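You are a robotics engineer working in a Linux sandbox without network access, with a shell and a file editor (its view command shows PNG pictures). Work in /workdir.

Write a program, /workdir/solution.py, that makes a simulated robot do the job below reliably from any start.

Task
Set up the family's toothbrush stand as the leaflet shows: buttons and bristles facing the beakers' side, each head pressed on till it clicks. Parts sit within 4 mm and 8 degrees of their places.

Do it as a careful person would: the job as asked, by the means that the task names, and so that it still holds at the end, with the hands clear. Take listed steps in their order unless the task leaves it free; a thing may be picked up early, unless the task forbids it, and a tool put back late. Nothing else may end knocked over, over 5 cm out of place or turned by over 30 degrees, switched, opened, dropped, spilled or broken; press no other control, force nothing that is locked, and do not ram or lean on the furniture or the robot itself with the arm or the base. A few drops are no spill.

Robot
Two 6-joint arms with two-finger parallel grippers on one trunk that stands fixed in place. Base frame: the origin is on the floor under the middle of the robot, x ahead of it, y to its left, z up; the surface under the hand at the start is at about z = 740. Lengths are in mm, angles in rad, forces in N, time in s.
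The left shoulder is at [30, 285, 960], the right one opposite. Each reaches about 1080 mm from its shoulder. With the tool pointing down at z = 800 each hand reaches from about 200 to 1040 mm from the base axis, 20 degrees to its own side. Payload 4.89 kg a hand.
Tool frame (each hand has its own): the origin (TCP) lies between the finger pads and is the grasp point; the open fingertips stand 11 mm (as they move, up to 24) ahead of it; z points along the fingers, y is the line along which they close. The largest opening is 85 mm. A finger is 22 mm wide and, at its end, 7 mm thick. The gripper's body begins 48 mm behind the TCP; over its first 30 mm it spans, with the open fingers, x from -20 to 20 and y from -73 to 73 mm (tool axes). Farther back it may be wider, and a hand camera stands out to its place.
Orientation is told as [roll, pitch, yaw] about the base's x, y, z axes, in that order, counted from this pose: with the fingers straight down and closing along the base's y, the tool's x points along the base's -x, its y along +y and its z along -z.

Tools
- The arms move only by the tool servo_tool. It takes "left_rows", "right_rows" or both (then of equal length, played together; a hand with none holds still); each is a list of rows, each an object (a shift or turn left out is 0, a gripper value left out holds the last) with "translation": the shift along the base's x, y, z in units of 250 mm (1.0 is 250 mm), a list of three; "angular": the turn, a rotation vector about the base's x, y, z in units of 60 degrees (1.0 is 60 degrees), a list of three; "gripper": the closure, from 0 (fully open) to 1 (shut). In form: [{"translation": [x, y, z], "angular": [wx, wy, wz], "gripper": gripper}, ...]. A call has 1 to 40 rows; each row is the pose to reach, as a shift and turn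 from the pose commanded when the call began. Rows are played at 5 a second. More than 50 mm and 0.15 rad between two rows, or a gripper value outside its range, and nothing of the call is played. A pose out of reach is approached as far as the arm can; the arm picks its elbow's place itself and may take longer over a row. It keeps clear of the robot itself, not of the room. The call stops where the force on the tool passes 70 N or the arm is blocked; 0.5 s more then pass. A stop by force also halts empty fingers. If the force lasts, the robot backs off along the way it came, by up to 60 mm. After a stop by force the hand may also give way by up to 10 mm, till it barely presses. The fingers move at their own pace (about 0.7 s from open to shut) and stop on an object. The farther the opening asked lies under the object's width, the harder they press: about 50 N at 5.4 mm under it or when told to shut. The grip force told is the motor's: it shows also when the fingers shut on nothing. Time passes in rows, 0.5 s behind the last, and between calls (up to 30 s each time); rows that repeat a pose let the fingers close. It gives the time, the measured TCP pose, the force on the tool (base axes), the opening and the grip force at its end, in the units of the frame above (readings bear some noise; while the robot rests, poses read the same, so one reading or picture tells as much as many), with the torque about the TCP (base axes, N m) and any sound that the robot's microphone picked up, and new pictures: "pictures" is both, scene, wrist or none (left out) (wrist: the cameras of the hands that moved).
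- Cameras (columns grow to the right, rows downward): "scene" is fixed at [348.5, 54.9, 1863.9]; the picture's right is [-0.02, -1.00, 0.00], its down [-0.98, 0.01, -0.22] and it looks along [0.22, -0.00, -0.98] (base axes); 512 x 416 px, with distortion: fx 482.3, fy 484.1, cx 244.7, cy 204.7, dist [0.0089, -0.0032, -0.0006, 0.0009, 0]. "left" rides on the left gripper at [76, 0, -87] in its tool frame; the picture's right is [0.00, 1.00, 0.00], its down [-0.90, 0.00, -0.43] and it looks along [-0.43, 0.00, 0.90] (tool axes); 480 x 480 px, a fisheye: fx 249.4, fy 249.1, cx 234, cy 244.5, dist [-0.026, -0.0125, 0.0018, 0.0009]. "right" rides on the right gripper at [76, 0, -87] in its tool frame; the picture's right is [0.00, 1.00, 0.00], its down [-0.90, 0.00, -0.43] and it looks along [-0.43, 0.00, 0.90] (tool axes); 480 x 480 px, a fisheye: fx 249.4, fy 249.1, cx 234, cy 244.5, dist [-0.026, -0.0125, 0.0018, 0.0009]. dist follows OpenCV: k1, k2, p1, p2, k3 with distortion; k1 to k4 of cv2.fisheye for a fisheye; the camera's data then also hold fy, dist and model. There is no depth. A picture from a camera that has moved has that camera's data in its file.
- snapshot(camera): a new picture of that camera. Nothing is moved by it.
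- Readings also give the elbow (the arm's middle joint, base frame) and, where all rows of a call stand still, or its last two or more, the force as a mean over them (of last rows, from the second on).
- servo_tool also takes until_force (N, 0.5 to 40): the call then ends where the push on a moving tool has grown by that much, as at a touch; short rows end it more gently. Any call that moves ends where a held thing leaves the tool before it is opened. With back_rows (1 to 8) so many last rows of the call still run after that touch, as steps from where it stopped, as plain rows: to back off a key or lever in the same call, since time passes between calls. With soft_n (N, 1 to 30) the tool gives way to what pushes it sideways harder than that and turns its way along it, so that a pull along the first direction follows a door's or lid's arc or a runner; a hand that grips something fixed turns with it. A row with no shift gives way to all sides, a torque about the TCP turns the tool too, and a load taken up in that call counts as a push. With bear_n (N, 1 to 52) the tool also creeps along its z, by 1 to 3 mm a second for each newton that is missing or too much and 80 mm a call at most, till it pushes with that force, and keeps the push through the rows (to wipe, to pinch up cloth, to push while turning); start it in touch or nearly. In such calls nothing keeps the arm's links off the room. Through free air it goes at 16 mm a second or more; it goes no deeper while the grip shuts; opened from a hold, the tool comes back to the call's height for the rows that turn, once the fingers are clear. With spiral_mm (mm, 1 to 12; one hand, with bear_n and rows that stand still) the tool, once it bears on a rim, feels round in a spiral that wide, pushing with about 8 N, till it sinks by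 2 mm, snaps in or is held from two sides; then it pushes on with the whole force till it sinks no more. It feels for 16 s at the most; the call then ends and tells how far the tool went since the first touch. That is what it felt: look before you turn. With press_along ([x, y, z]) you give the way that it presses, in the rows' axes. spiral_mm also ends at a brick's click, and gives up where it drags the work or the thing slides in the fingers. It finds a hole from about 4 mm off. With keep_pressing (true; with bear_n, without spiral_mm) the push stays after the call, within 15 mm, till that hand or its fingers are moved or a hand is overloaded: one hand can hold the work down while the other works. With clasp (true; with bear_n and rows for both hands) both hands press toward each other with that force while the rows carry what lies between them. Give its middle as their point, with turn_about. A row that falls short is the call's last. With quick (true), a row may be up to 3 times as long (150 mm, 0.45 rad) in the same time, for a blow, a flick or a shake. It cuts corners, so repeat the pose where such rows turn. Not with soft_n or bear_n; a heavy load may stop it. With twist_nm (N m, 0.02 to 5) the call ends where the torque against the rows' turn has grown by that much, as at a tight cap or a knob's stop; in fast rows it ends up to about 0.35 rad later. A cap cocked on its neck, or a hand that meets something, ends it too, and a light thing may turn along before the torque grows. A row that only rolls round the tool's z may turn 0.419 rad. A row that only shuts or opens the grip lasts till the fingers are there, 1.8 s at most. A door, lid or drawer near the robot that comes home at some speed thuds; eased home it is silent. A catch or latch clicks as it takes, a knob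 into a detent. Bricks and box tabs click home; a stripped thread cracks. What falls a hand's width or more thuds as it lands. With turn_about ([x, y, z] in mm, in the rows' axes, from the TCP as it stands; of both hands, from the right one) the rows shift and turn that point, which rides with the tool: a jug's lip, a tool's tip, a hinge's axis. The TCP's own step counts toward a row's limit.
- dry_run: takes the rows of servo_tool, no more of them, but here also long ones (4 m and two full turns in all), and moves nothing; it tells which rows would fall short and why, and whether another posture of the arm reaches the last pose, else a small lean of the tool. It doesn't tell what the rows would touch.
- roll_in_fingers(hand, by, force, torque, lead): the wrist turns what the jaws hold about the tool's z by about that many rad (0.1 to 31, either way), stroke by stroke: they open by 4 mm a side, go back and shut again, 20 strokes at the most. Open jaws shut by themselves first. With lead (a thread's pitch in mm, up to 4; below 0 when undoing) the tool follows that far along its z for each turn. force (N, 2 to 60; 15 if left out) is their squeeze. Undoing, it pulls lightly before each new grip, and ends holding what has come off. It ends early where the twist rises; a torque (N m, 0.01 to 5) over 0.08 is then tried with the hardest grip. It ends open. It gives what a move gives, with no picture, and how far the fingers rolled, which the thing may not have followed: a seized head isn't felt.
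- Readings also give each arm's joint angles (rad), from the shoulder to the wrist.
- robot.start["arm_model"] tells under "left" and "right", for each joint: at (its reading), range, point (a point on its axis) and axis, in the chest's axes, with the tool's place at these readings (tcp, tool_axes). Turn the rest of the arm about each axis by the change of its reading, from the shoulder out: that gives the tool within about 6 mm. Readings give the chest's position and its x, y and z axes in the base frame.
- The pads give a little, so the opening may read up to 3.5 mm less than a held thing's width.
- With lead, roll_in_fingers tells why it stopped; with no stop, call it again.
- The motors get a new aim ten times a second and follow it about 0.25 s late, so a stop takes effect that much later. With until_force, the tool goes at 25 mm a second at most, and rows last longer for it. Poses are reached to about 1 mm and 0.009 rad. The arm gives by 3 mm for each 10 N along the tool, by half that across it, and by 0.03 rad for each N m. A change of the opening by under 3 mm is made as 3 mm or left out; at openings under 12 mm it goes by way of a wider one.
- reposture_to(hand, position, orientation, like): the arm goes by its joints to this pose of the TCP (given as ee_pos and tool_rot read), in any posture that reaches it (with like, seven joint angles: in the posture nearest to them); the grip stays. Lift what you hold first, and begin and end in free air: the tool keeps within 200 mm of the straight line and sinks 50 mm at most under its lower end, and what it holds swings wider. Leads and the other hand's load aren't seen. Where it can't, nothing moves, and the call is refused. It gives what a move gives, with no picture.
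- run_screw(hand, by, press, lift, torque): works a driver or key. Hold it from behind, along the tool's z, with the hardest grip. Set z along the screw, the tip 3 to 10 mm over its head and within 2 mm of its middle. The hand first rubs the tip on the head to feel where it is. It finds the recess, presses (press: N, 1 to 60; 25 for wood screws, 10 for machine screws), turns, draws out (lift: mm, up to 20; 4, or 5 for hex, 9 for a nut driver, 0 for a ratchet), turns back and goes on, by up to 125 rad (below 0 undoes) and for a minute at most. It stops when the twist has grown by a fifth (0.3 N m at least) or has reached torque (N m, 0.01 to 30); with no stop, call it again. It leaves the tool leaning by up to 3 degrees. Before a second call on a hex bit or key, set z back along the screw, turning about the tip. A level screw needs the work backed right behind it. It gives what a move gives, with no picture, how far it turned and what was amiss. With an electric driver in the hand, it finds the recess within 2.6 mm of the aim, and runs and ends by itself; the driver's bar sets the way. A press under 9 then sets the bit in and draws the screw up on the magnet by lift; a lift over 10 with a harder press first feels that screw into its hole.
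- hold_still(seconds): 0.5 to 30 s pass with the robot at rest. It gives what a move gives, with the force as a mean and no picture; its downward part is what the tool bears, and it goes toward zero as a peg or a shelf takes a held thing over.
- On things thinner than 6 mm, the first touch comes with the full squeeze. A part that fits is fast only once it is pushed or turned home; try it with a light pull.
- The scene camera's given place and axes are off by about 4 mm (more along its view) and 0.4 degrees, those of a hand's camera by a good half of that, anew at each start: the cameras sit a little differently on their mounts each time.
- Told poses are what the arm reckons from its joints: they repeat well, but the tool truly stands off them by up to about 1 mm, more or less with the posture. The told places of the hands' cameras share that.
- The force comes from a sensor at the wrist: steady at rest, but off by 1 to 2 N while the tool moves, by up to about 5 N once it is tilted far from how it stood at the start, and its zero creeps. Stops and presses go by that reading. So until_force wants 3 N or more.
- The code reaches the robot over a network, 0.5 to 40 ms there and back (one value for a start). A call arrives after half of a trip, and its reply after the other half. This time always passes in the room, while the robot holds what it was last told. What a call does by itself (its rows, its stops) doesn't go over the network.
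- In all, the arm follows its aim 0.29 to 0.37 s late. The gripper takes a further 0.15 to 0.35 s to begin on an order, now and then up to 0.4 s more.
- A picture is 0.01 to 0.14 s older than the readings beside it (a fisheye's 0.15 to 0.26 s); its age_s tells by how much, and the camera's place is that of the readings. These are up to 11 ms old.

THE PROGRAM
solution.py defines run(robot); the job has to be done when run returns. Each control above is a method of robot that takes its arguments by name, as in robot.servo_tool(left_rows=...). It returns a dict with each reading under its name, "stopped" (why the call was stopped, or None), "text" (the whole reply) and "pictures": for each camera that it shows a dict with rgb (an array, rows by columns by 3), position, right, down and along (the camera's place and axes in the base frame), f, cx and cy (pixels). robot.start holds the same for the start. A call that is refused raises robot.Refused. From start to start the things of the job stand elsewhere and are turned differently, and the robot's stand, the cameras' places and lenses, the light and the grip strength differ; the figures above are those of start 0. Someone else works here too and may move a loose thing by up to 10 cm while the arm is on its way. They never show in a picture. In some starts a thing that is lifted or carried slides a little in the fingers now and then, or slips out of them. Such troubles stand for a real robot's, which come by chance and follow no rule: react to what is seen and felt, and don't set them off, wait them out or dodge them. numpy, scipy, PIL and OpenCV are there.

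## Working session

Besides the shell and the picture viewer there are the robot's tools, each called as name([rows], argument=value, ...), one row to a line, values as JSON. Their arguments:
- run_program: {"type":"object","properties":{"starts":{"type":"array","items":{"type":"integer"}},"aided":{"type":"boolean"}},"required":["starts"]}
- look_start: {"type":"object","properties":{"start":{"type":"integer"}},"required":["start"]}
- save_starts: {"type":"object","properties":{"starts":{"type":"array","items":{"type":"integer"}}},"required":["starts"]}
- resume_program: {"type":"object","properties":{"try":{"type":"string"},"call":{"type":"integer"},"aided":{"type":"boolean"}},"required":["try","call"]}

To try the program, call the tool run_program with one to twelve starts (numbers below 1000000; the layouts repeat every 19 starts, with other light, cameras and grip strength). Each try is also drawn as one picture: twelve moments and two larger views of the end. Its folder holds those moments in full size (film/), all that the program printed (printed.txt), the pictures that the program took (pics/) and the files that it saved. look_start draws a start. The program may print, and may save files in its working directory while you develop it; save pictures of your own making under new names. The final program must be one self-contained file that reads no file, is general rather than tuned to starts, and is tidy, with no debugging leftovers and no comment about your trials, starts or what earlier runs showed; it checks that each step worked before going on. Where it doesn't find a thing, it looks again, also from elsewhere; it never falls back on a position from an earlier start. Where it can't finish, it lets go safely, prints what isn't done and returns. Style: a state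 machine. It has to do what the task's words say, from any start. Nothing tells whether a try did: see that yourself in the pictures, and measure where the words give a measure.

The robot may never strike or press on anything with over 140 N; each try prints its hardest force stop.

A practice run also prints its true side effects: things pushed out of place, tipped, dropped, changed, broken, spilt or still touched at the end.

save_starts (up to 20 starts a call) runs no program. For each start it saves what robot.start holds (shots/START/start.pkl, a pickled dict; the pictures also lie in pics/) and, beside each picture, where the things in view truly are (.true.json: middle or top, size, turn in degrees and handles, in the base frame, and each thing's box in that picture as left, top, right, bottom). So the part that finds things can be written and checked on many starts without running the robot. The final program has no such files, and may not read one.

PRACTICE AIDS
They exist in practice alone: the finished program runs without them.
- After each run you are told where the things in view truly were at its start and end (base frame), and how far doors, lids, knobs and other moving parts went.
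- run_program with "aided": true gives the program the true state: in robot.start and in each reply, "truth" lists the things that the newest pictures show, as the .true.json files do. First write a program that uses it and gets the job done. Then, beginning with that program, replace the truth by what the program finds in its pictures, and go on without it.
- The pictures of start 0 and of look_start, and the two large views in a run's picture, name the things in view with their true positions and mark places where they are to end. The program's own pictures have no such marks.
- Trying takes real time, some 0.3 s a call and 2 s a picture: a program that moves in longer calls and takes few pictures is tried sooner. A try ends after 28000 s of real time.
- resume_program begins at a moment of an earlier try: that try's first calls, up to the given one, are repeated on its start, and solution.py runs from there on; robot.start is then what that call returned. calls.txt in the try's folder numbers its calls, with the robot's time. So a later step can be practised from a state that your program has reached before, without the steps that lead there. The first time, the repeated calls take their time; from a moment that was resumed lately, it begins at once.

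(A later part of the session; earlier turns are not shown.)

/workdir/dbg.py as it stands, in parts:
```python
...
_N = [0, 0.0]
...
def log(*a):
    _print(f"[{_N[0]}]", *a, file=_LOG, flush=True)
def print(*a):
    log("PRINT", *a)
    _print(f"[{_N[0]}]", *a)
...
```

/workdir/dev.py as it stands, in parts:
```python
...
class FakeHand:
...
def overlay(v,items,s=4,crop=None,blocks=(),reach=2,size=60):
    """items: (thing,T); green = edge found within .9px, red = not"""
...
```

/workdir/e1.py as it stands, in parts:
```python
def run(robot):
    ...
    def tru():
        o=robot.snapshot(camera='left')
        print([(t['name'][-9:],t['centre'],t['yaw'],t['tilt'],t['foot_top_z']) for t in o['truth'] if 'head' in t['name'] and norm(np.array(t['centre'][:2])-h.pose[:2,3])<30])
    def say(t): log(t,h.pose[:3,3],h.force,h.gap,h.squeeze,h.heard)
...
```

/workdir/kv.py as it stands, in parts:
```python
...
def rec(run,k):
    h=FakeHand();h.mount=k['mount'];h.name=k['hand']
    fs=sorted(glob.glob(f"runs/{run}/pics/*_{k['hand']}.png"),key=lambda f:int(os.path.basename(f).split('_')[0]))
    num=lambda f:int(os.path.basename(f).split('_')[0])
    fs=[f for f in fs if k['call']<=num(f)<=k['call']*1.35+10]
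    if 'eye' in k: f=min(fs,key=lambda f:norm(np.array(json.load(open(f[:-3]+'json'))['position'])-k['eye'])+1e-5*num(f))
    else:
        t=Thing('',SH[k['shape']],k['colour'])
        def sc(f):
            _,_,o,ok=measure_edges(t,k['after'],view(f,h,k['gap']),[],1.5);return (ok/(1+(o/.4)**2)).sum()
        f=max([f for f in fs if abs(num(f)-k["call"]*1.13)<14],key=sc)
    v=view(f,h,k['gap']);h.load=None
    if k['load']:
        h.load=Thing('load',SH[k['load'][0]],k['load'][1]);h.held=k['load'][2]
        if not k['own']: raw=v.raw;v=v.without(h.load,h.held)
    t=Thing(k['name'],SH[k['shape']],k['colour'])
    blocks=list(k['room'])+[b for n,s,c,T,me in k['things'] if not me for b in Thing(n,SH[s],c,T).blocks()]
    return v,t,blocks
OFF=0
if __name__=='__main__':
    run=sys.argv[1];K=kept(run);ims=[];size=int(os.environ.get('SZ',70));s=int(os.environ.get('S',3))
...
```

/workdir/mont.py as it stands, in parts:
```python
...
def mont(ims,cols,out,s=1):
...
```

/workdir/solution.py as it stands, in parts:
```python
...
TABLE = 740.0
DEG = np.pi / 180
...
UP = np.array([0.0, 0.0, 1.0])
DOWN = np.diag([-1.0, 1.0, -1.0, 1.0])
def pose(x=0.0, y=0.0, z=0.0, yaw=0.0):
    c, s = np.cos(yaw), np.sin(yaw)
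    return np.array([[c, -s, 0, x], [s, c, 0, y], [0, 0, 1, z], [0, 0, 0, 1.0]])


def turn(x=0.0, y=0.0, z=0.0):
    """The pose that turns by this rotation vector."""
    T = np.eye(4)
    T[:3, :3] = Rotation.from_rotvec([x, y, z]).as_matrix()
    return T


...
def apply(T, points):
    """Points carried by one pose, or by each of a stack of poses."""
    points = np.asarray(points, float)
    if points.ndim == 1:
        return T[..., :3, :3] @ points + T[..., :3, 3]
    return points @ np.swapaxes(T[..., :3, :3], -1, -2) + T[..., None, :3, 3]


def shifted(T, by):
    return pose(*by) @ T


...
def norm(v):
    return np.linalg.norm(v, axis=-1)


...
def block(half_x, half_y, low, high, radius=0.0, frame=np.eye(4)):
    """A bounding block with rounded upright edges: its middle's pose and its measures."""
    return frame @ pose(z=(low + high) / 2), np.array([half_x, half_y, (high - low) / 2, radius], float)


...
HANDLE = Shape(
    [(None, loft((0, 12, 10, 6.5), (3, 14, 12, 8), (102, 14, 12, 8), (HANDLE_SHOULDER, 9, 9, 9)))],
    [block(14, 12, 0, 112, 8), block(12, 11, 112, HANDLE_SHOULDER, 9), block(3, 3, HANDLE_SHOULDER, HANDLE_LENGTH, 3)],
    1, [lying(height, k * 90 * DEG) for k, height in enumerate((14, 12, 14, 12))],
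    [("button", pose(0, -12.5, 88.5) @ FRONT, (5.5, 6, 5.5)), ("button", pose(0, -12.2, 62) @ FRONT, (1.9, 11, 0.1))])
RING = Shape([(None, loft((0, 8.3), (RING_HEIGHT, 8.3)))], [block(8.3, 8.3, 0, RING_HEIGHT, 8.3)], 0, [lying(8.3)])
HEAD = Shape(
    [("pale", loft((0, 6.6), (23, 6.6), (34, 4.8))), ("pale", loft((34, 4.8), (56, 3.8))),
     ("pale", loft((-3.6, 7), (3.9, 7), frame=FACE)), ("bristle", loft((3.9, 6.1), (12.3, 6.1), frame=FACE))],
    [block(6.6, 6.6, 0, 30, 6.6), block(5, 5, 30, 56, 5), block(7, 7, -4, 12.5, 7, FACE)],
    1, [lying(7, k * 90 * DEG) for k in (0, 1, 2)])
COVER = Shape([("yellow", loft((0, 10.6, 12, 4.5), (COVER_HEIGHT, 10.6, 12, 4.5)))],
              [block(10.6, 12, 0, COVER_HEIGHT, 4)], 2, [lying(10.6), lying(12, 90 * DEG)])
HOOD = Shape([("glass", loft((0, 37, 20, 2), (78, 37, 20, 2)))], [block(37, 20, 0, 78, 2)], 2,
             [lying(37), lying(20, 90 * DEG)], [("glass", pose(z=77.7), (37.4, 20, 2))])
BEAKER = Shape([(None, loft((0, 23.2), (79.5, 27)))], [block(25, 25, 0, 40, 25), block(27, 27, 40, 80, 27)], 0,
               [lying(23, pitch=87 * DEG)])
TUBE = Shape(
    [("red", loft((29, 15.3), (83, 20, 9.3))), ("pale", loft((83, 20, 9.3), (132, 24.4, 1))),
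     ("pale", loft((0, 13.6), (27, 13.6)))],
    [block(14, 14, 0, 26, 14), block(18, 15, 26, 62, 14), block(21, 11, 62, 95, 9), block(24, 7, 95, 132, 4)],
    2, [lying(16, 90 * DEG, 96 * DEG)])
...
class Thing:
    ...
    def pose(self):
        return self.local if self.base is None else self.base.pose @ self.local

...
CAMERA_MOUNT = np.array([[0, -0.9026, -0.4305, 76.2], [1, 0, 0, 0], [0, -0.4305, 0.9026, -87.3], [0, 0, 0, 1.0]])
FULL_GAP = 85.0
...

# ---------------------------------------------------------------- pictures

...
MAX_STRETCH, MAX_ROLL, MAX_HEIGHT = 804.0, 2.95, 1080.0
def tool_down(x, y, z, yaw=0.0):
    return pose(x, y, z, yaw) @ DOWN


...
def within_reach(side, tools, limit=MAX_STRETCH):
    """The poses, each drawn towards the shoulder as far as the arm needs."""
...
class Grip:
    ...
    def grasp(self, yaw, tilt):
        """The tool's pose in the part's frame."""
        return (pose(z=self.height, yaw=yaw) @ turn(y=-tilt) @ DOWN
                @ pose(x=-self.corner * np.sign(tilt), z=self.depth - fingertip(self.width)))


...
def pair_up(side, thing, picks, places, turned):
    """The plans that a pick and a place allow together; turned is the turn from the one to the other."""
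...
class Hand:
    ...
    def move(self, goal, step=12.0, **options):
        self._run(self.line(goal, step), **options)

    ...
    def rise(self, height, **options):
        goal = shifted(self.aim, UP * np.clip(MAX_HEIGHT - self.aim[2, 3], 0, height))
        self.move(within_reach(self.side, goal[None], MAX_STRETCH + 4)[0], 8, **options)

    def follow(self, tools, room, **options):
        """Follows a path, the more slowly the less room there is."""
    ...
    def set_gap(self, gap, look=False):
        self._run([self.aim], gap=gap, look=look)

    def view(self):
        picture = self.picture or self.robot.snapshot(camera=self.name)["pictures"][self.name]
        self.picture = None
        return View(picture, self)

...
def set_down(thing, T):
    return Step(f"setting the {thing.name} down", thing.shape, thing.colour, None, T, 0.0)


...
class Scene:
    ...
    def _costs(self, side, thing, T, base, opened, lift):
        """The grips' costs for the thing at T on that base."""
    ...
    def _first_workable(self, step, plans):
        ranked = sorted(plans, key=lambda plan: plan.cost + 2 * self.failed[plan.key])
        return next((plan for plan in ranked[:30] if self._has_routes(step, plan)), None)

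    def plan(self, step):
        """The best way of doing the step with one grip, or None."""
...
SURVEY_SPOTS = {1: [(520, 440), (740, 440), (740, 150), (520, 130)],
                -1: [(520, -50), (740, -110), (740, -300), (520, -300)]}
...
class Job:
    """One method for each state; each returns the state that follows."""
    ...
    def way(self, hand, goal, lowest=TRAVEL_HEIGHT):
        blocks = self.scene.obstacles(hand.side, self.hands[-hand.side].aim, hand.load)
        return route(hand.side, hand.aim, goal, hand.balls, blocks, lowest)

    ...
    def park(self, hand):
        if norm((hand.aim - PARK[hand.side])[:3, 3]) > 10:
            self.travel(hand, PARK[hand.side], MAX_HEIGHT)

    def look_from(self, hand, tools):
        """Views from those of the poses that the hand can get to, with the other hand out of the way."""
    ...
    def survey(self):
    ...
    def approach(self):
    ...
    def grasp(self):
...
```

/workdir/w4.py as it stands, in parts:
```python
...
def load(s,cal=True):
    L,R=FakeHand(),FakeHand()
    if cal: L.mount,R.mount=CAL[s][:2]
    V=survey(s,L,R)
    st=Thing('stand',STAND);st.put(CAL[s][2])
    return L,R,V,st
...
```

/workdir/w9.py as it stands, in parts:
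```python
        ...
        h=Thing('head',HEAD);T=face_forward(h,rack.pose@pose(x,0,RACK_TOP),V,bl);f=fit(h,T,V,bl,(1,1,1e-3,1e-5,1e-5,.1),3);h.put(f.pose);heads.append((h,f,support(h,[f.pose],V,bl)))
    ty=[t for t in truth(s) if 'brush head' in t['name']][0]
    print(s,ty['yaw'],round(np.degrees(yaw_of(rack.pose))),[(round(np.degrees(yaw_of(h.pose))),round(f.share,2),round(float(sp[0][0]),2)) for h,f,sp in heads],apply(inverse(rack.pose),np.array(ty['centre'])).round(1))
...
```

```bash
cd /workdir && cp -r src src_015 && cat > exp2.py <<'E'
import sys
parts=[open(f'/workdir/src/{m}.py').read() for m in ('geometry','vision','planning','motion','job','machine')]
open('/workdir/solution.py','w').write('\n\n'.join(parts)+'\n\n'+open(sys.argv[1]).read()+'\n\n'+open('/workdir/dbg.py').read())
E
cat > e2.py <<'E'
# practice only: let each part fall, then photograph how it lies
class _Truth:
    def __init__(s, r):
        s.r, s.start, s.Refused, s.last = r, r.start, r.Refused, []
    def __getattr__(s, k):
        def f(**kw):
            o = getattr(s.r, k)(**kw)
            if o.get("pictures"):
                s.last = o.get("truth")
            return o
        return f

def _things(robot):
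    t = robot.last
    return t["things"] if isinstance(t, dict) else t or []

def _match(part, entry):
    n = entry["name"]
    key = {HEAD: "brush head", HANDLE: "handle", BEAKER: "beaker", TUBE: "tube", HOOD: "hood", COVER: "cover", RING: "ring"}[part.shape]
    return key in n and (part.colour or "") in n and not (part.shape is HEAD and "handle" in n)

def run(robot):
    robot = _Truth(robot)
    job = Job(robot)
    job.survey()
    scene = job.scene
    rng = np.random.default_rng(int(abs(scene.stand.pose[0, 3] * 100)))
    data = []
    def shot(tag, view):
        data.append(dict(tag=tag, eye=(view.tool @ CAMERA_MOUNT)[:3, 3], hand=view.hand.name, gap=view.hand.gap, mount=view.hand.mount, truth=_things(robot), call=_N[0]))
    fallen = {}
    order = [RING, COVER, HEAD, TUBE, HOOD, BEAKER, HANDLE]
    try:
        for part in sorted(scene.parts, key=lambda p: order.index(p.shape)):
            if not part.found or part.base is None and part.shape is HEAD:
                continue
            try:
                plans = []
                for side in (1, -1):
                    picks = scene._costs(side, part, part.pose, part.base, True, 30)
                    plans += pair_up(side, part, picks, picks, 0.0)
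                job.step = set_down(part, part.pose)
                job.plan = scene._first_workable(job.step, plans)
                if not job.plan:
                    continue
                job.hand = hand = job.hands[job.plan.side]
                job.approach()
                at = part.pose.copy()
                job.grasp()
                h = rng.uniform(40, 200)
                goal = within_reach(hand.side, shifted(hand.aim, UP * min(h, MAX_HEIGHT - hand.aim[2, 3]) + np.r_[rng.normal(0, 6, 2), 0])[None])[0]
                goal = goal @ turn(*rng.normal(0, 0.08, 2), 0)
                goal = within_reach(hand.side, goal[None])[0]
                hand.move(goal, 30)
                hand.load = None
                hand.set_gap(min(hand.gap + 25, 85))
                hand.rise(150)
                hand.set_gap(85, look=True)
                shot("after " + part.name, hand.view())
                near = [e for e in _things(robot) if _match(part, e) and not any(
                    p.found and p.shape is part.shape and norm(apply(p.pose, p.shape.middle) - e["centre"]) < 8 for p in scene.parts)]
                log("dropped", part.name, round(h), at[:3, 3], near)
                if near:
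                    e = min(near, key=lambda e: norm(np.array(e["centre"][:2]) - at[:2, 3]))
                    fallen[part] = np.array(e["centre"])
                    r = part.shape.height / 2 if e["tilt"] > 10 else 10
                    scene.room.clutter.append(block(r, r, 0, e["foot_top_z"][1] - TABLE, r, pose(*e["centre"][:2], TABLE)))
            except Trouble as t:
                log("trouble", part.name, t)
                job.hand.load = None
                job.hand.set_gap(min(job.hand.gap + 10, 85))
                job.hand.rise(100)
        seen = {}
        for hand in job.hands.values():
            job.park(job.hands[-hand.side])
            for x, y in SURVEY_SPOTS[hand.side]:
                for v in job.look_from(hand, [tool_down(x, y, MAX_HEIGHT)]):
                    shot("survey", v)
                    for e in _things(robot):
                        seen[e["name"], tuple(e["centre"])] = e
        done = []
        for e in seen.values():
            c = np.array(e["centre"])
            if "stand" in e["name"] or "rack" in e["name"] or "leaf" in e["name"] or c[2] < 730 or any(norm(c - d) < 4 for d in done):
                continue
            done.append(c)
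            log("lies", e)
            if e["tilt"] < 5 and not any(k in e["name"] for k in ("cover", "hood", "beaker")):
                continue
            hand = job.hands[1 if c[1] > 0 else -1]
            job.park(job.hands[-hand.side])
            for yaw in np.array([-135, -45, 45, 135]) * DEG:
                for h in (45, 80, 130, 200):
                    tool = within_reach(hand.side, (pose(c[0], c[1], e["foot_top_z"][1] + h, yaw) @ DOWN @ pose(x=25 + 0.3 * h))[None])[0]
                    path = job.way(hand, tool, 0)
                    if path and path[1].min() > 15:
                        hand.follow(*path, look=True, gap=FULL_GAP)
                        shot(("close", e["name"], e["centre"]), hand.view())
                        break
    finally:
        pickle.dump(dict(data=data, stand=scene.stand.pose, rack=scene.rack.pose, table=scene.room.table, leaflet=scene.room.leaflet.local), open("fallen.pkl", "wb"))
E
python exp2.py e2.py && python -c "compile(open('/workdir/solution.py').read(),'s','exec')"
```

```text
(no output)
```

run_program(starts=[0,1,4,7,10,12], aided=true)

```text
start 0: the program ran to its end; ended at 678 s after 239 calls; force stops 0; side effects: tb paste on the floor; tb blue was dropped, not set down; tb paste was dropped, not set down; tb green was dropped, not set down; tb pink was dropped, not set down; picture: runs/016_start0/film.png
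truly, at the start (base frame, mm): toothbrush stand middle [612.0, 58.0, 760.0], turned 129.0 degrees; pink toothbrush handle middle [751.0, 493.0, 819.0], turned -99.0 degrees; pink marker ring middle [734.0, -137.0, 744.0], turned 141.0 degrees; head cover middle [547.0, 361.0, 753.0], turned 25.0 degrees; blue toothbrush handle middle [784.0, 321.0, 819.0], turned -64.0 degrees; blue marker ring middle [571.0, -188.0, 744.0], turned -80.0 degrees; head cover middle [695.0, 267.0, 753.0], turned -77.0 degrees; green toothbrush handle middle [855.0, 312.0, 819.0], turned -106.0 degrees; green marker ring middle [541.0, -253.0, 744.0], turned 99.0 degrees; head cover middle [752.0, 406.0, 753.0], turned 123.0 degrees; purple rinsing beaker middle [548.0, 429.0, 780.0], turned 78.0 degrees; teal rinsing beaker middle [824.0, 171.0, 780.0], turned -137.0 degrees; clear hood middle [499.0, -159.0, 779.0], turned 54.0 degrees; red toothpaste tube middle [534.0, -300.0, 806.0], turned -10.0 degrees; brush head middle [672.0, -148.0, 788.0], turned -106.0 degrees; brush head middle [659.0, -192.0, 788.0], turned -106.0 degrees
truly, at the end (base frame, mm): toothbrush stand middle [701.0, 102.0, 760.0], turned 130.0 degrees; pink toothbrush handle middle [759.0, 487.0, 819.0], turned -100.0 degrees; pink marker ring middle [741.0, -175.0, 744.0], turned -44.0 degrees; head cover middle [501.0, 314.0, 752.0], turned 162.0 degrees; blue toothbrush handle middle [652.0, 468.0, 752.0], turned 158.0 degrees; blue marker ring middle [570.0, -184.0, 744.0], turned -80.0 degrees; head cover middle [695.0, 267.0, 753.0], turned -77.0 degrees; green toothbrush handle middle [988.0, 269.0, 752.0], turned -107.0 degrees; green marker ring middle [515.0, -206.0, 744.0], turned -148.0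 degrees; head cover middle [730.0, 388.0, 750.0], turned 96.0 degrees; purple rinsing beaker middle [547.0, 397.0, 765.0], turned 64.0 degrees; teal rinsing beaker middle [824.0, 171.0, 780.0], turned -137.0 degrees; clear hood middle [499.0, -159.0, 779.0], turned 54.0 degrees; red toothpaste tube middle [322.0, -80.0, 12.0], turned 6.0 degrees; brush head middle [672.0, -148.0, 788.0], turned -106.0 degrees; brush head middle [648.0, -182.0, 788.0], turned -102.0 degrees

start 1: the program ran to its end; ended at 812 s after 288 calls; force stops 0; side effects: none; picture: runs/016_start1/film.png
truly, at the start (base frame, mm): toothbrush stand middle [590.0, 50.0, 760.0], turned 70.0 degrees; pink toothbrush handle middle [734.0, 351.0, 819.0], turned -51.0 degrees; pink marker ring middle [512.0, -439.0, 744.0], turned -62.0 degrees; head cover middle [687.0, 279.0, 753.0], turned -173.0 degrees; blue toothbrush handle middle [742.0, 120.0, 819.0], turned -68.0 degrees; blue marker ring middle [533.0, -148.0, 744.0], turned 156.0 degrees; head cover middle [444.0, 6.0, 753.0], turned -85.0 degrees; green toothbrush handle middle [775.0, 240.0, 819.0], turned -122.0 degrees; green marker ring middle [686.0, -505.0, 744.0], turned 128.0 degrees; head cover middle [697.0, 412.0, 753.0], turned -156.0 degrees; purple rinsing beaker middle [584.0, 331.0, 780.0], turned 101.0 degrees; teal rinsing beaker middle [494.0, 397.0, 780.0], turned -108.0 degrees; clear hood middle [714.0, -282.0, 779.0], turned -150.0 degrees; red toothpaste tube middle [764.0, -73.0, 806.0], turned -147.0 degrees; brush head middle [619.0, -269.0, 788.0], turned -90.0 degrees; brush head middle [619.0, -315.0, 788.0], turned -90.0 degrees
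truly, at the end (base frame, mm): toothbrush stand middle [590.0, 50.0, 760.0], turned 70.0 degrees; pink toothbrush handle middle [733.0, 482.0, 754.0], turned 153.0 degrees; pink marker ring middle [496.0, -453.0, 744.0], turned -52.0 degrees; head cover middle [740.0, 606.0, 752.0], turned 160.0 degrees; blue toothbrush handle middle [854.0, 173.0, 752.0], turned -66.0 degrees; blue marker ring middle [739.0, 8.0, 744.0], turned 111.0 degrees; head cover middle [453.0, -65.0, 750.0], turned 83.0 degrees; green toothbrush handle middle [874.0, 51.0, 752.0], turned 12.0 degrees; green marker ring middle [721.0, -452.0, 744.0], turned 120.0 degrees; head cover middle [687.0, 413.0, 753.0], turned -147.0 degrees; purple rinsing beaker middle [507.0, 254.0, 765.0], turned 133.0 degrees; teal rinsing beaker middle [626.0, 406.0, 765.0], turned -88.0 degrees; clear hood middle [745.0, -362.0, 760.0], turned -118.0 degrees; red toothpaste tube middle [765.0, -75.0, 806.0], turned -147.0 degrees; brush head middle [683.0, -313.0, 747.0], turned -88.0 degrees; brush head middle [599.0, -239.0, 747.0], turned -168.0 degrees

start 4: the program ran to its end; ended at 739 s after 257 calls; force stops 0; side effects: tb blue was dropped, not set down; tb hood was dropped, not set down; tb paste was dropped, not set down; tb pink was dropped, not set down; picture: runs/016_start4/film.png
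truly, at the start (base frame, mm): toothbrush stand middle [627.0, 80.0, 760.0], turned 106.0 degrees; pink toothbrush handle middle [702.0, 441.0, 819.0], turned -83.0 degrees; pink marker ring middle [442.0, -22.0, 744.0], turned 75.0 degrees; head cover middle [574.0, 283.0, 753.0], turned 164.0 degrees; blue toothbrush handle middle [772.0, 141.0, 819.0], turned -95.0 degrees; blue marker ring middle [485.0, 122.0, 744.0], turned -180.0 degrees; head cover middle [706.0, 289.0, 753.0], turned 98.0 degrees; green toothbrush handle middle [785.0, 260.0, 819.0], turned -92.0 degrees; green marker ring middle [598.0, -137.0, 744.0], turned -28.0 degrees; head cover middle [720.0, 372.0, 753.0], turned -82.0 degrees; purple rinsing beaker middle [455.0, 209.0, 780.0], turned 89.0 degrees; teal rinsing beaker middle [411.0, 299.0, 780.0], turned -69.0 degrees; clear hood middle [445.0, -123.0, 779.0], turned -20.0 degrees; red toothpaste tube middle [463.0, -222.0, 806.0], turned -125.0 degrees; brush head middle [546.0, -135.0, 788.0], turned -95.0 degrees; brush head middle [541.0, -181.0, 788.0], turned -95.0 degrees
truly, at the end (base frame, mm): toothbrush stand middle [627.0, 80.0, 760.0], turned 106.0 degrees; pink toothbrush handle middle [560.0, 514.0, 754.0], turned -118.0 degrees; pink marker ring middle [455.0, -33.0, 744.0], turned -141.0 degrees; head cover middle [693.0, 257.0, 750.0], turned -70.0 degrees; blue toothbrush handle middle [810.0, 265.0, 754.0], turned 17.0 degrees; blue marker ring middle [493.0, 126.0, 748.0], turned 122.0 degrees; head cover middle [694.0, 215.0, 750.0], turned 120.0 degrees; green toothbrush handle middle [784.0, 260.0, 819.0], turned -93.0 degrees; green marker ring middle [522.0, -224.0, 758.0], turned -67.0 degrees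; head cover middle [883.0, 377.0, 750.0], turned -139.0 degrees; clear hood middle [529.0, 1.0, 760.0], turned -167.0 degrees; red toothpaste tube middle [622.0, -157.0, 752.0], turned 142.0 degrees; brush head middle [508.0, -171.0, 747.0], turned 91.0 degrees; brush head middle [642.0, -188.0, 749.0], turned -27.0 degrees; brush head middle [553.0, -227.0, 788.0], turned -106.0 degrees; brush head middle [532.0, -272.0, 788.0], turned -95.0 degrees

start 7: the program ran to its end; ended at 709 s after 257 calls; force stops 0; side effects: tb ring0 on the floor; tb cover0 on the floor; tb cover1 on the floor; tb hood on the floor; picture: runs/016_start7/film.png
truly, at the start (base frame, mm): toothbrush stand middle [653.0, 2.0, 760.0], turned 102.0 degrees; pink toothbrush handle middle [765.0, 360.0, 819.0], turned -63.0 degrees; pink marker ring middle [493.0, -58.0, 744.0], turned -140.0 degrees; head cover middle [488.0, 231.0, 753.0], turned 55.0 degrees; blue toothbrush handle middle [732.0, 219.0, 819.0], turned -116.0 degrees; blue marker ring middle [845.0, -304.0, 744.0], turned 105.0 degrees; head cover middle [518.0, 45.0, 753.0], turned -173.0 degrees; green toothbrush handle middle [670.0, 320.0, 819.0], turned -122.0 degrees; green marker ring middle [489.0, -388.0, 744.0], turned 137.0 degrees; head cover middle [874.0, 365.0, 753.0], turned 154.0 degrees; purple rinsing beaker middle [659.0, 454.0, 780.0], turned 116.0 degrees; teal rinsing beaker middle [489.0, 305.0, 780.0], turned 110.0 degrees; clear hood middle [504.0, -161.0, 779.0], turned -108.0 degrees; red toothpaste tube middle [585.0, -254.0, 806.0], turned 4.0 degrees; brush head middle [715.0, -206.0, 788.0], turned -86.0 degrees; brush head middle [718.0, -252.0, 788.0],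 turned -86.0 degrees
truly, at the end (base frame, mm): toothbrush stand middle [653.0, 2.0, 760.0], turned 102.0 degrees; pink toothbrush handle middle [702.0, 271.0, 752.0], turned -11.0 degrees; blue toothbrush handle middle [732.0, 219.0, 819.0], turned -116.0 degrees; blue marker ring middle [868.0, -336.0, 748.0], turned 85.0 degrees; green toothbrush handle middle [602.0, 361.0, 752.0], turned -121.0 degrees; green marker ring middle [491.0, -391.0, 744.0], turned -95.0 degrees; head cover middle [793.0, 339.0, 750.0], turned 131.0 degrees; purple rinsing beaker middle [537.0, 279.0, 765.0], turned 152.0 degrees; teal rinsing beaker middle [490.0, 307.0, 780.0], turned 81.0 degrees; clear hood middle [186.0, -629.0, 20.0], turned 8.0 degrees; red toothpaste tube middle [671.0, -181.0, 756.0], turned -55.0 degrees; brush head middle [679.0, -155.0, 749.0], turned 110.0 degrees; brush head middle [642.0, -245.0, 747.0], turned -161.0 degrees; brush head middle [793.0, -242.0, 747.0], turned 7.0 degrees; brush head middle [659.0, -370.0, 753.0], turned 15.0 degrees; brush head middle [668.0, -372.0, 747.0], turned 174.0 degrees

start 10: the program ran to its end; ended at 750 s after 273 calls; force stops 0; side effects: tb cover0 on the floor; picture: runs/016_start10/film.png
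truly, at the start (base frame, mm): toothbrush stand middle [717.0, 89.0, 760.0], turned -108.0 degrees; pink toothbrush handle middle [731.0, 459.0, 819.0], turned -53.0 degrees; pink marker ring middle [578.0, 167.0, 744.0], turned 171.0 degrees; head cover middle [510.0, 48.0, 753.0], turned -52.0 degrees; blue toothbrush handle middle [642.0, 341.0, 819.0], turned -90.0 degrees; blue marker ring middle [463.0, -185.0, 744.0], turned -34.0 degrees; head cover middle [560.0, 239.0, 753.0], turned -14.0 degrees; green toothbrush handle middle [770.0, 400.0, 819.0], turned -48.0 degrees; green marker ring middle [462.0, -36.0, 744.0], turned -124.0 degrees; head cover middle [463.0, 212.0, 753.0], turned -133.0 degrees; purple rinsing beaker middle [501.0, 499.0, 780.0], turned -111.0 degrees; teal rinsing beaker middle [646.0, 500.0, 780.0], turned -163.0 degrees; clear hood middle [648.0, -416.0, 779.0], turned 34.0 degrees; red toothpaste tube middle [573.0, -199.0, 806.0], turned -68.0 degrees; brush head middle [700.0, -112.0, 788.0], turned -104.0 degrees; brush head middle [689.0, -157.0, 788.0], turned -104.0 degrees
truly, at the end (base frame, mm): toothbrush stand middle [743.0, 143.0, 760.0], turned -109.0 degrees; pink toothbrush handle middle [737.0, 360.0, 764.0], turned -88.0 degrees; pink marker ring middle [578.0, 145.0, 744.0], turned -159.0 degrees; head cover middle [418.0, 56.0, 10.0], turned -34.0 degrees; blue toothbrush handle middle [702.0, 401.0, 774.0], turned 62.0 degrees; head cover middle [541.0, 162.0, 750.0], turned 148.0 degrees; green toothbrush handle middle [773.0, 403.0, 819.0], turned -46.0 degrees; green marker ring middle [459.0, -35.0, 748.0], turned -111.0 degrees; head cover middle [536.0, 244.0, 753.0], turned 47.0 degrees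; purple rinsing beaker middle [496.0, 631.0, 765.0], turned -171.0 degrees; teal rinsing beaker middle [439.0, 514.0, 765.0], turned -26.0 degrees; clear hood middle [556.0, -459.0, 760.0], turned 68.0 degrees; red toothpaste tube middle [432.0, -226.0, 752.0], turned 148.0 degrees; brush head middle [760.0, -54.0, 747.0], turned -20.0 degrees; brush head middle [688.0, -167.0, 788.0], turned -102.0 degrees; brush head middle [576.0, -152.0, 747.0], turned 129.0 degrees

start 12: the program ran to its end; ended at 830 s after 293 calls; force stops 0; side effects: none; picture: runs/016_start12/film.png
truly, at the start (base frame, mm): toothbrush stand middle [585.0, 10.0, 760.0], turned -98.0 degrees; pink toothbrush handle middle [725.0, 438.0, 819.0], turned -114.0 degrees; pink marker ring middle [745.0, -441.0, 744.0], turned 52.0 degrees; head cover middle [527.0, 410.0, 753.0], turned -163.0 degrees; blue toothbrush handle middle [722.0, 141.0, 819.0], turned -129.0 degrees; blue marker ring middle [831.0, -283.0, 744.0], turned 58.0 degrees; head cover middle [435.0, 355.0, 753.0], turned -38.0 degrees; green toothbrush handle middle [716.0, 377.0, 819.0], turned -121.0 degrees; green marker ring middle [718.0, -229.0, 744.0], turned 17.0 degrees; head cover middle [459.0, 140.0, 753.0], turned -57.0 degrees; purple rinsing beaker middle [629.0, 422.0, 780.0], turned 113.0 degrees; teal rinsing beaker middle [483.0, 236.0, 780.0], turned -101.0 degrees; clear hood middle [497.0, -420.0, 779.0], turned 141.0 degrees; red toothpaste tube middle [757.0, 81.0, 806.0], turned 164.0 degrees; brush head middle [598.0, -183.0, 788.0], turned -94.0 degrees; brush head middle [595.0, -229.0, 788.0], turned -94.0 degrees
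truly, at the end (base frame, mm): toothbrush stand middle [585.0, 10.0, 760.0], turned -98.0 degrees; pink toothbrush handle middle [812.0, 565.0, 754.0], turned -26.0 degrees; pink marker ring middle [643.0, -452.0, 748.0], turned -42.0 degrees; head cover middle [626.0, 269.0, 752.0], turned -121.0 degrees; blue toothbrush handle middle [679.0, 261.0, 754.0], turned -144.0 degrees; blue marker ring middle [835.0, -271.0, 744.0], turned 34.0 degrees; head cover middle [531.0, 274.0, 752.0], turned -28.0 degrees; green toothbrush handle middle [588.0, 308.0, 754.0], turned 119.0 degrees; green marker ring middle [709.0, -233.0, 748.0], turned 31.0 degrees; head cover middle [503.0, 148.0, 750.0], turned -91.0 degrees; teal rinsing beaker middle [512.0, 191.0, 765.0], turned -93.0 degrees; clear hood middle [535.0, -376.0, 768.0], turned 92.0 degrees; red toothpaste tube middle [776.0, -7.0, 752.0], turned -152.0 degrees; brush head middle [531.0, -208.0, 749.0], turned 132.0 degrees; brush head middle [645.0, -266.0, 749.0], turned -146.0 degrees; brush head middle [515.0, -271.0, 747.0], turned -175.0 degrees
```

```bash
cd /workdir && cat > fl.py <<'E'
from kv import *
RUNS=['016_start%d'%s for s in (0,1,4,7,10,12)]
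_F={}
def fallen(run):
    if run in _F: return _F[run]
    d=pickle.load(open(f'runs/{run}/fallen.pkl','rb'))
    files={h:[(f,np.array(json.load(open(f[:-3]+'json'))['position'])) for f in sorted(glob.glob(f'runs/{run}/pics/*_{h}.png'))] for h in ('left','right')}
    for k in d['data']:
        num=lambda f:int(os.path.basename(f).split('_')[0])
        k['file']=min(files[k['hand']],key=lambda fp:norm(fp[1]-k['eye'])+1e-4*abs(num(fp[0])-k['call']*1.2))[0]
    _F[run]=d;return d
def vw(k):
    h=FakeHand();h.mount=k['mount'];h.name=k['hand'];return view(k['file'],h,k['gap'])
def cases(key):
    out=[]
    for run in RUNS:
        d=fallen(run);g={}
        for k in d['data']:
            if isinstance(k['tag'],tuple) and key in k['tag'][1]: g.setdefault((k['tag'][1],tuple(k['tag'][2])),[]).append(k)
        for (n,c),ks in g.items():
            e=next((e for k in ks for e in k['truth'] if e['name']==n and norm(np.subtract(e['centre'],c))<4),None)
            out.append((run,e,ks))
    return out
if __name__=='__main__':
    key=sys.argv[1];a,b=int(sys.argv[2]),int(sys.argv[3]);size=int(os.environ.get('SZ',32));s=int(os.environ.get('S',3));ims=[]
    for i,(run,e,ks) in enumerate(cases(key)):
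        print(i,run,len(ks),e and (e['centre'],e['yaw'],e['tilt'],e['size']))
        if a<=i<b and e:
            for j in range(4):
                im=overlay(vw(ks[j]),[],s,e['centre'],size=size) if j<len(ks) else np.zeros((2*size*s,2*size*s,3),np.uint8)
                cv2.putText(im,f"{i} t{e['tilt']}",(4,14),0,.5,(255,255,255));ims.append(im)
    mont(ims,int(os.environ.get('C',8)),'v/a.png')
E
python fl.py cover 0 10
```

```text
0 016_start0 4 ([501.0, 314.0, 752.0], 162.0, 90, [21.0, 24.0, 27.0])
1 016_start0 4 ([695.0, 267.0, 753.0], -77.0, 0, [21.0, 24.0, 27.0])
2 016_start0 4 ([730.0, 388.0, 750.0], 96.0, 90, [21.0, 24.0, 27.0])
3 016_start1 4 ([740.0, 606.0, 752.0], 160.0, 90, [21.0, 24.0, 27.0])
4 016_start1 4 ([453.0, -65.0, 750.0], 83.0, 90, [21.0, 24.0, 27.0])
5 016_start1 4 ([687.0, 413.0, 753.0], -147.0, 0, [21.0, 24.0, 27.0])
6 016_start4 4 ([693.0, 257.0, 750.0], -70.0, 90, [21.0, 24.0, 27.0])
7 016_start4 4 ([694.0, 215.0, 750.0], 120.0, 90, [21.0, 24.0, 27.0])
8 016_start4 3 ([883.0, 377.0, 750.0], -139.0, 90, [21.0, 24.0, 27.0])
9 016_start7 4 ([793.0, 339.0, 750.0], 131.0, 90, [21.0, 24.0, 27.0])
10 016_start10 4 ([541.0, 162.0, 750.0], 148.0, 90, [21.0, 24.0, 27.0])
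11 016_start10 4 ([536.0, 244.0, 753.0], 47.0, 180, [21.0, 24.0, 27.0])
12 016_start12 4 ([626.0, 269.0, 752.0], -121.0, 90, [21.0, 24.0, 27.0])
13 016_start12 4 ([531.0, 274.0, 752.0], -28.0, 90, [21.0, 24.0, 27.0])
14 016_start12 4 ([503.0, 148.0, 750.0], -91.0, 90, [21.0, 24.0, 27.0])
```

View /workdir/v/a.png

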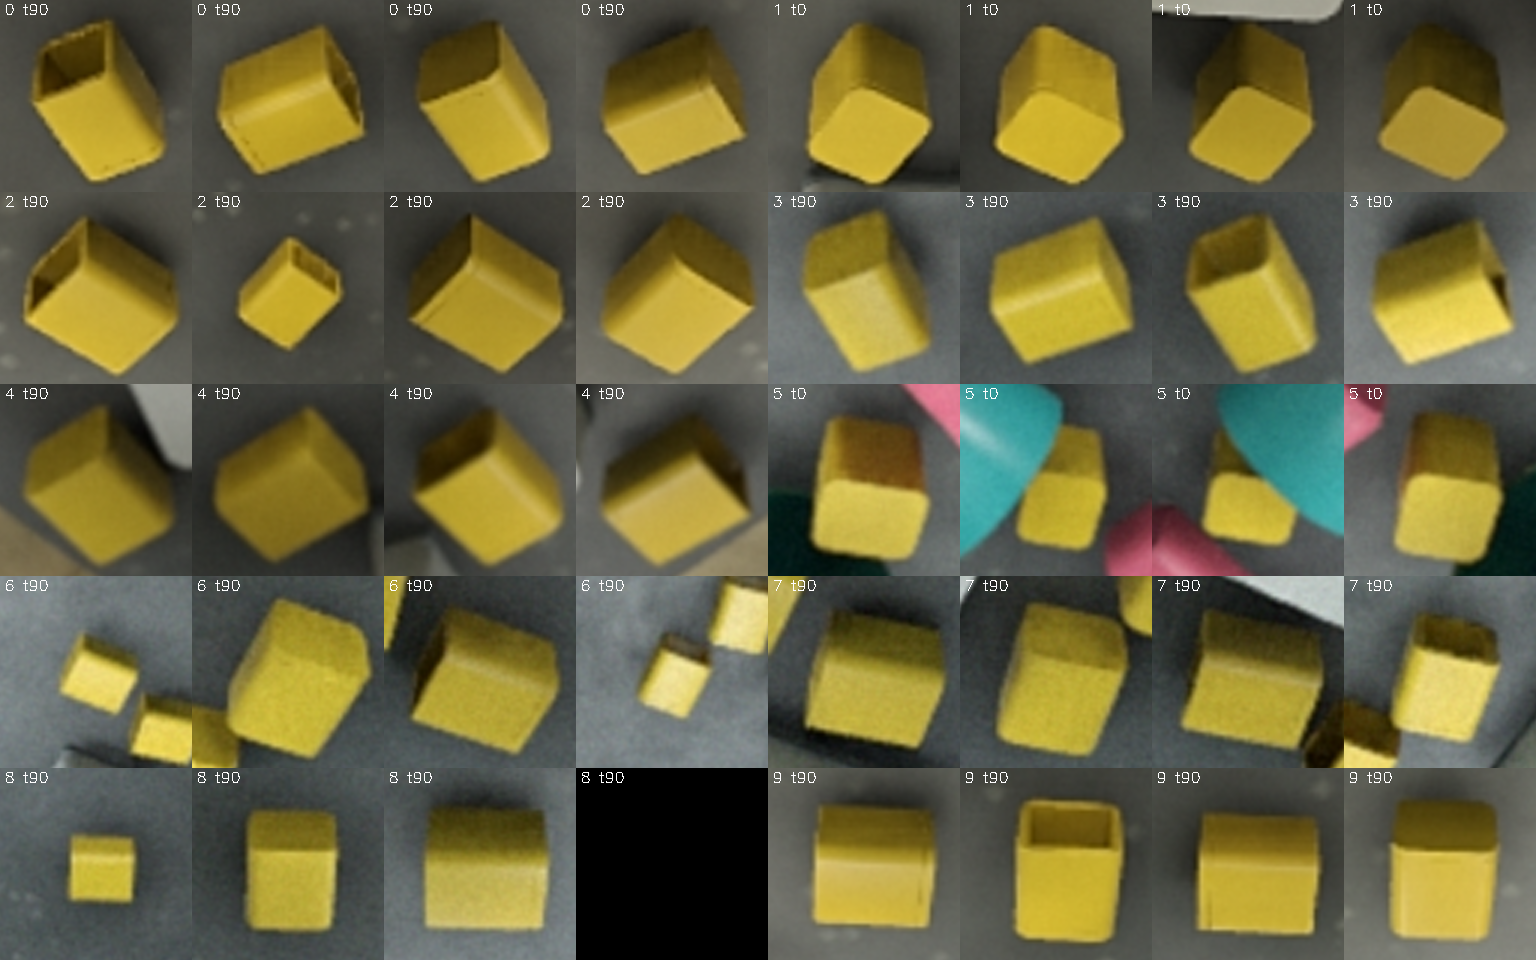

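```bash
cd /workdir && SZ=75 S=2 C=4 python fl.py hood 0 5 && cp v/a.png v/b.png && SZ=64 S=1 python fl.py "brush head" 0 0 | cut -c1-120; for k in tube ring beaker handle; do SZ=64 S=1 python fl.py $k 0 1| cut -c1-120; done 2>&1 | grep -v Trace
```

```text
0 016_start0 4 ([499.0, -159.0, 779.0], 54.0, 0, [74.0, 40.0, 78.0])
1 016_start1 4 ([745.0, -362.0, 760.0], -118.0, 90, [74.0, 40.0, 78.0])
2 016_start4 4 ([529.0, 1.0, 760.0], -167.0, 90, [74.0, 40.0, 78.0])
3 016_start10 4 ([556.0, -459.0, 760.0], 68.0, 90, [74.0, 40.0, 78.0])
4 016_start12 4 ([535.0, -376.0, 768.0], 92.0, 78, [74.0, 40.0, 78.0])
0 016_start1 4 ([683.0, -313.0, 747.0], -88.0, 90, [14.0, 20.0, 69.0])
1 016_start1 4 ([599.0, -239.0, 747.0], -168.0, 90, [14.0, 20.0, 69.0])
2 016_start4 4 ([508.0, -171.0, 747.0], 91.0, 90, [14.0, 20.0, 69.0])
3 016_start4 4 ([642.0, -188.0, 749.0], -27.0, 95, [14.0, 20.0, 69.0])
4 016_start7 4 ([679.0, -155.0, 749.0], 110.0, 95, [14.0, 20.0, 69.0])
5 016_start7 4 ([642.0, -245.0, 747.0], -161.0, 90, [14.0, 20.0, 69.0])
6 016_start7 4 None
7 016_start10 4 ([760.0, -54.0, 747.0], -20.0, 90, [14.0, 20.0, 69.0])
8 016_start12 4 ([531.0, -208.0, 749.0], 132.0, 95, [14.0, 20.0, 69.0])
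9 016_start12 4 ([645.0, -266.0, 749.0], -146.0, 95, [14.0, 20.0, 69.0])
0 016_start4 4 ([622.0, -157.0, 752.0], 142.0, 96, [48.0, 32.0, 132.0])
1 016_start7 4 ([671.0, -181.0, 756.0], -55.0, 89, [48.0, 32.0, 132.0])
2 016_start10 4 ([432.0, -226.0, 752.0], 148.0, 96, [48.0, 32.0, 132.0])
3 016_start12 4 ([776.0, -7.0, 752.0], -152.0, 96, [48.0, 32.0, 132.0])
0 016_start0 4 ([741.0, -175.0, 744.0], -44.0, 180, [16.0, 16.0, 9.0])
1 016_start0 4 ([515.0, -206.0, 744.0], -148.0, 180, [16.0, 16.0, 9.0])
2 016_start1 4 ([496.0, -453.0, 744.0], -52.0, 180, [16.0, 16.0, 9.0])
3 016_start4 4 ([455.0, -33.0, 744.0], -141.0, 180, [16.0, 16.0, 9.0])
4 016_start4 4 ([493.0, 126.0, 748.0], 122.0, 90, [16.0, 16.0, 9.0])
5 016_start4 4 ([522.0, -224.0, 758.0], -67.0, 180, [16.0, 16.0, 9.0])
6 016_start7 4 ([868.0, -336.0, 748.0], 85.0, 90, [16.0, 16.0, 9.0])
7 016_start7 4 ([491.0, -391.0, 744.0], -95.0, 180, [16.0, 16.0, 9.0])
8 016_start10 4 ([578.0, 145.0, 744.0], -159.0, 180, [16.0, 16.0, 9.0])
9 016_start10 4 ([533.0, -193.0, 744.0], 43.0, 180, [16.0, 16.0, 9.0])
10 016_start10 4 ([459.0, -35.0, 748.0], -111.0, 90, [16.0, 16.0, 9.0])
11 016_start12 4 ([643.0, -452.0, 748.0], -42.0, 90, [16.0, 16.0, 9.0])
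12 016_start12 4 ([709.0, -233.0, 748.0], 31.0, 90, [16.0, 16.0, 9.0])
0 016_start0 4 ([547.0, 397.0, 765.0], 64.0, 87, [54.0, 54.0, 80.0])
1 016_start0 4 ([824.0, 171.0, 780.0], -137.0, 0, [54.0, 54.0, 80.0])
2 016_start1 4 ([507.0, 254.0, 765.0], 133.0, 87, [54.0, 54.0, 80.0])
3 016_start1 4 ([626.0, 406.0, 765.0], -88.0, 87, [54.0, 54.0, 80.0])
4 016_start7 4 ([537.0, 279.0, 765.0], 152.0, 87, [54.0, 54.0, 80.0])
5 016_start7 4 ([490.0, 307.0, 780.0], 81.0, 0, [54.0, 54.0, 80.0])
6 016_start10 3 ([496.0, 631.0, 765.0], -171.0, 87, [54.0, 54.0, 80.0])
7 016_start10 4 ([439.0, 514.0, 765.0], -26.0, 87, [54.0, 54.0, 80.0])
8 016_start12 4 ([512.0, 191.0, 765.0], -93.0, 88, [54.0, 54.0, 80.0])
0 016_start0 4 ([652.0, 468.0, 752.0], 158.0, 90, [28.0, 24.0, 159.0])
1 016_start0 4 ([988.0, 269.0, 752.0], -107.0, 90, [28.0, 24.0, 159.0])
2 016_start1 4 ([733.0, 482.0, 754.0], 153.0, 90, [28.0, 24.0, 159.0])
3 016_start1 4 ([854.0, 173.0, 752.0], -66.0, 90, [28.0, 24.0, 159.0])
4 016_start1 4 ([874.0, 51.0, 752.0], 12.0, 90, [28.0, 24.0, 159.0])
5 016_start4 4 ([560.0, 514.0, 754.0], -118.0, 90, [28.0, 24.0, 159.0])
6 016_start4 4 ([810.0, 265.0, 754.0], 17.0, 90, [28.0, 24.0, 159.0])
7 016_start7 4 ([702.0, 271.0, 752.0], -11.0, 90, [28.0, 24.0, 159.0])
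8 016_start7 4 ([602.0, 361.0, 752.0], -121.0, 90, [28.0, 24.0, 159.0])
9 016_start10 4 ([737.0, 360.0, 764.0], -88.0, 82, [28.0, 24.0, 159.0])
10 016_start10 4 ([702.0, 401.0, 774.0], 62.0, 73, [28.0, 24.0, 159.0])
11 016_start12 4 ([812.0, 565.0, 754.0], -26.0, 90, [28.0, 24.0, 159.0])
12 016_start12 4 ([679.0, 261.0, 754.0], -144.0, 90, [28.0, 24.0, 159.0])
13 016_start12 4 ([588.0, 308.0, 754.0], 119.0, 90, [28.0, 24.0, 159.0])Traceback (most recent call last):
  File "/workdir/fl.py", line 32, in <module>
    mont(ims,int(os.environ.get('C',8)),'v/a.png')
    ~~~~^^^^^^^^^^^^^^^^^^^^^^^^^^^^^^^^^^^^^^^^^^
  File "/workdir/mont.py", line 3, in mont
    h=max(i.shape[0] for i in ims);w=max(i.shape[1] for i in ims)
ValueError: max() iterable argument is empty
```

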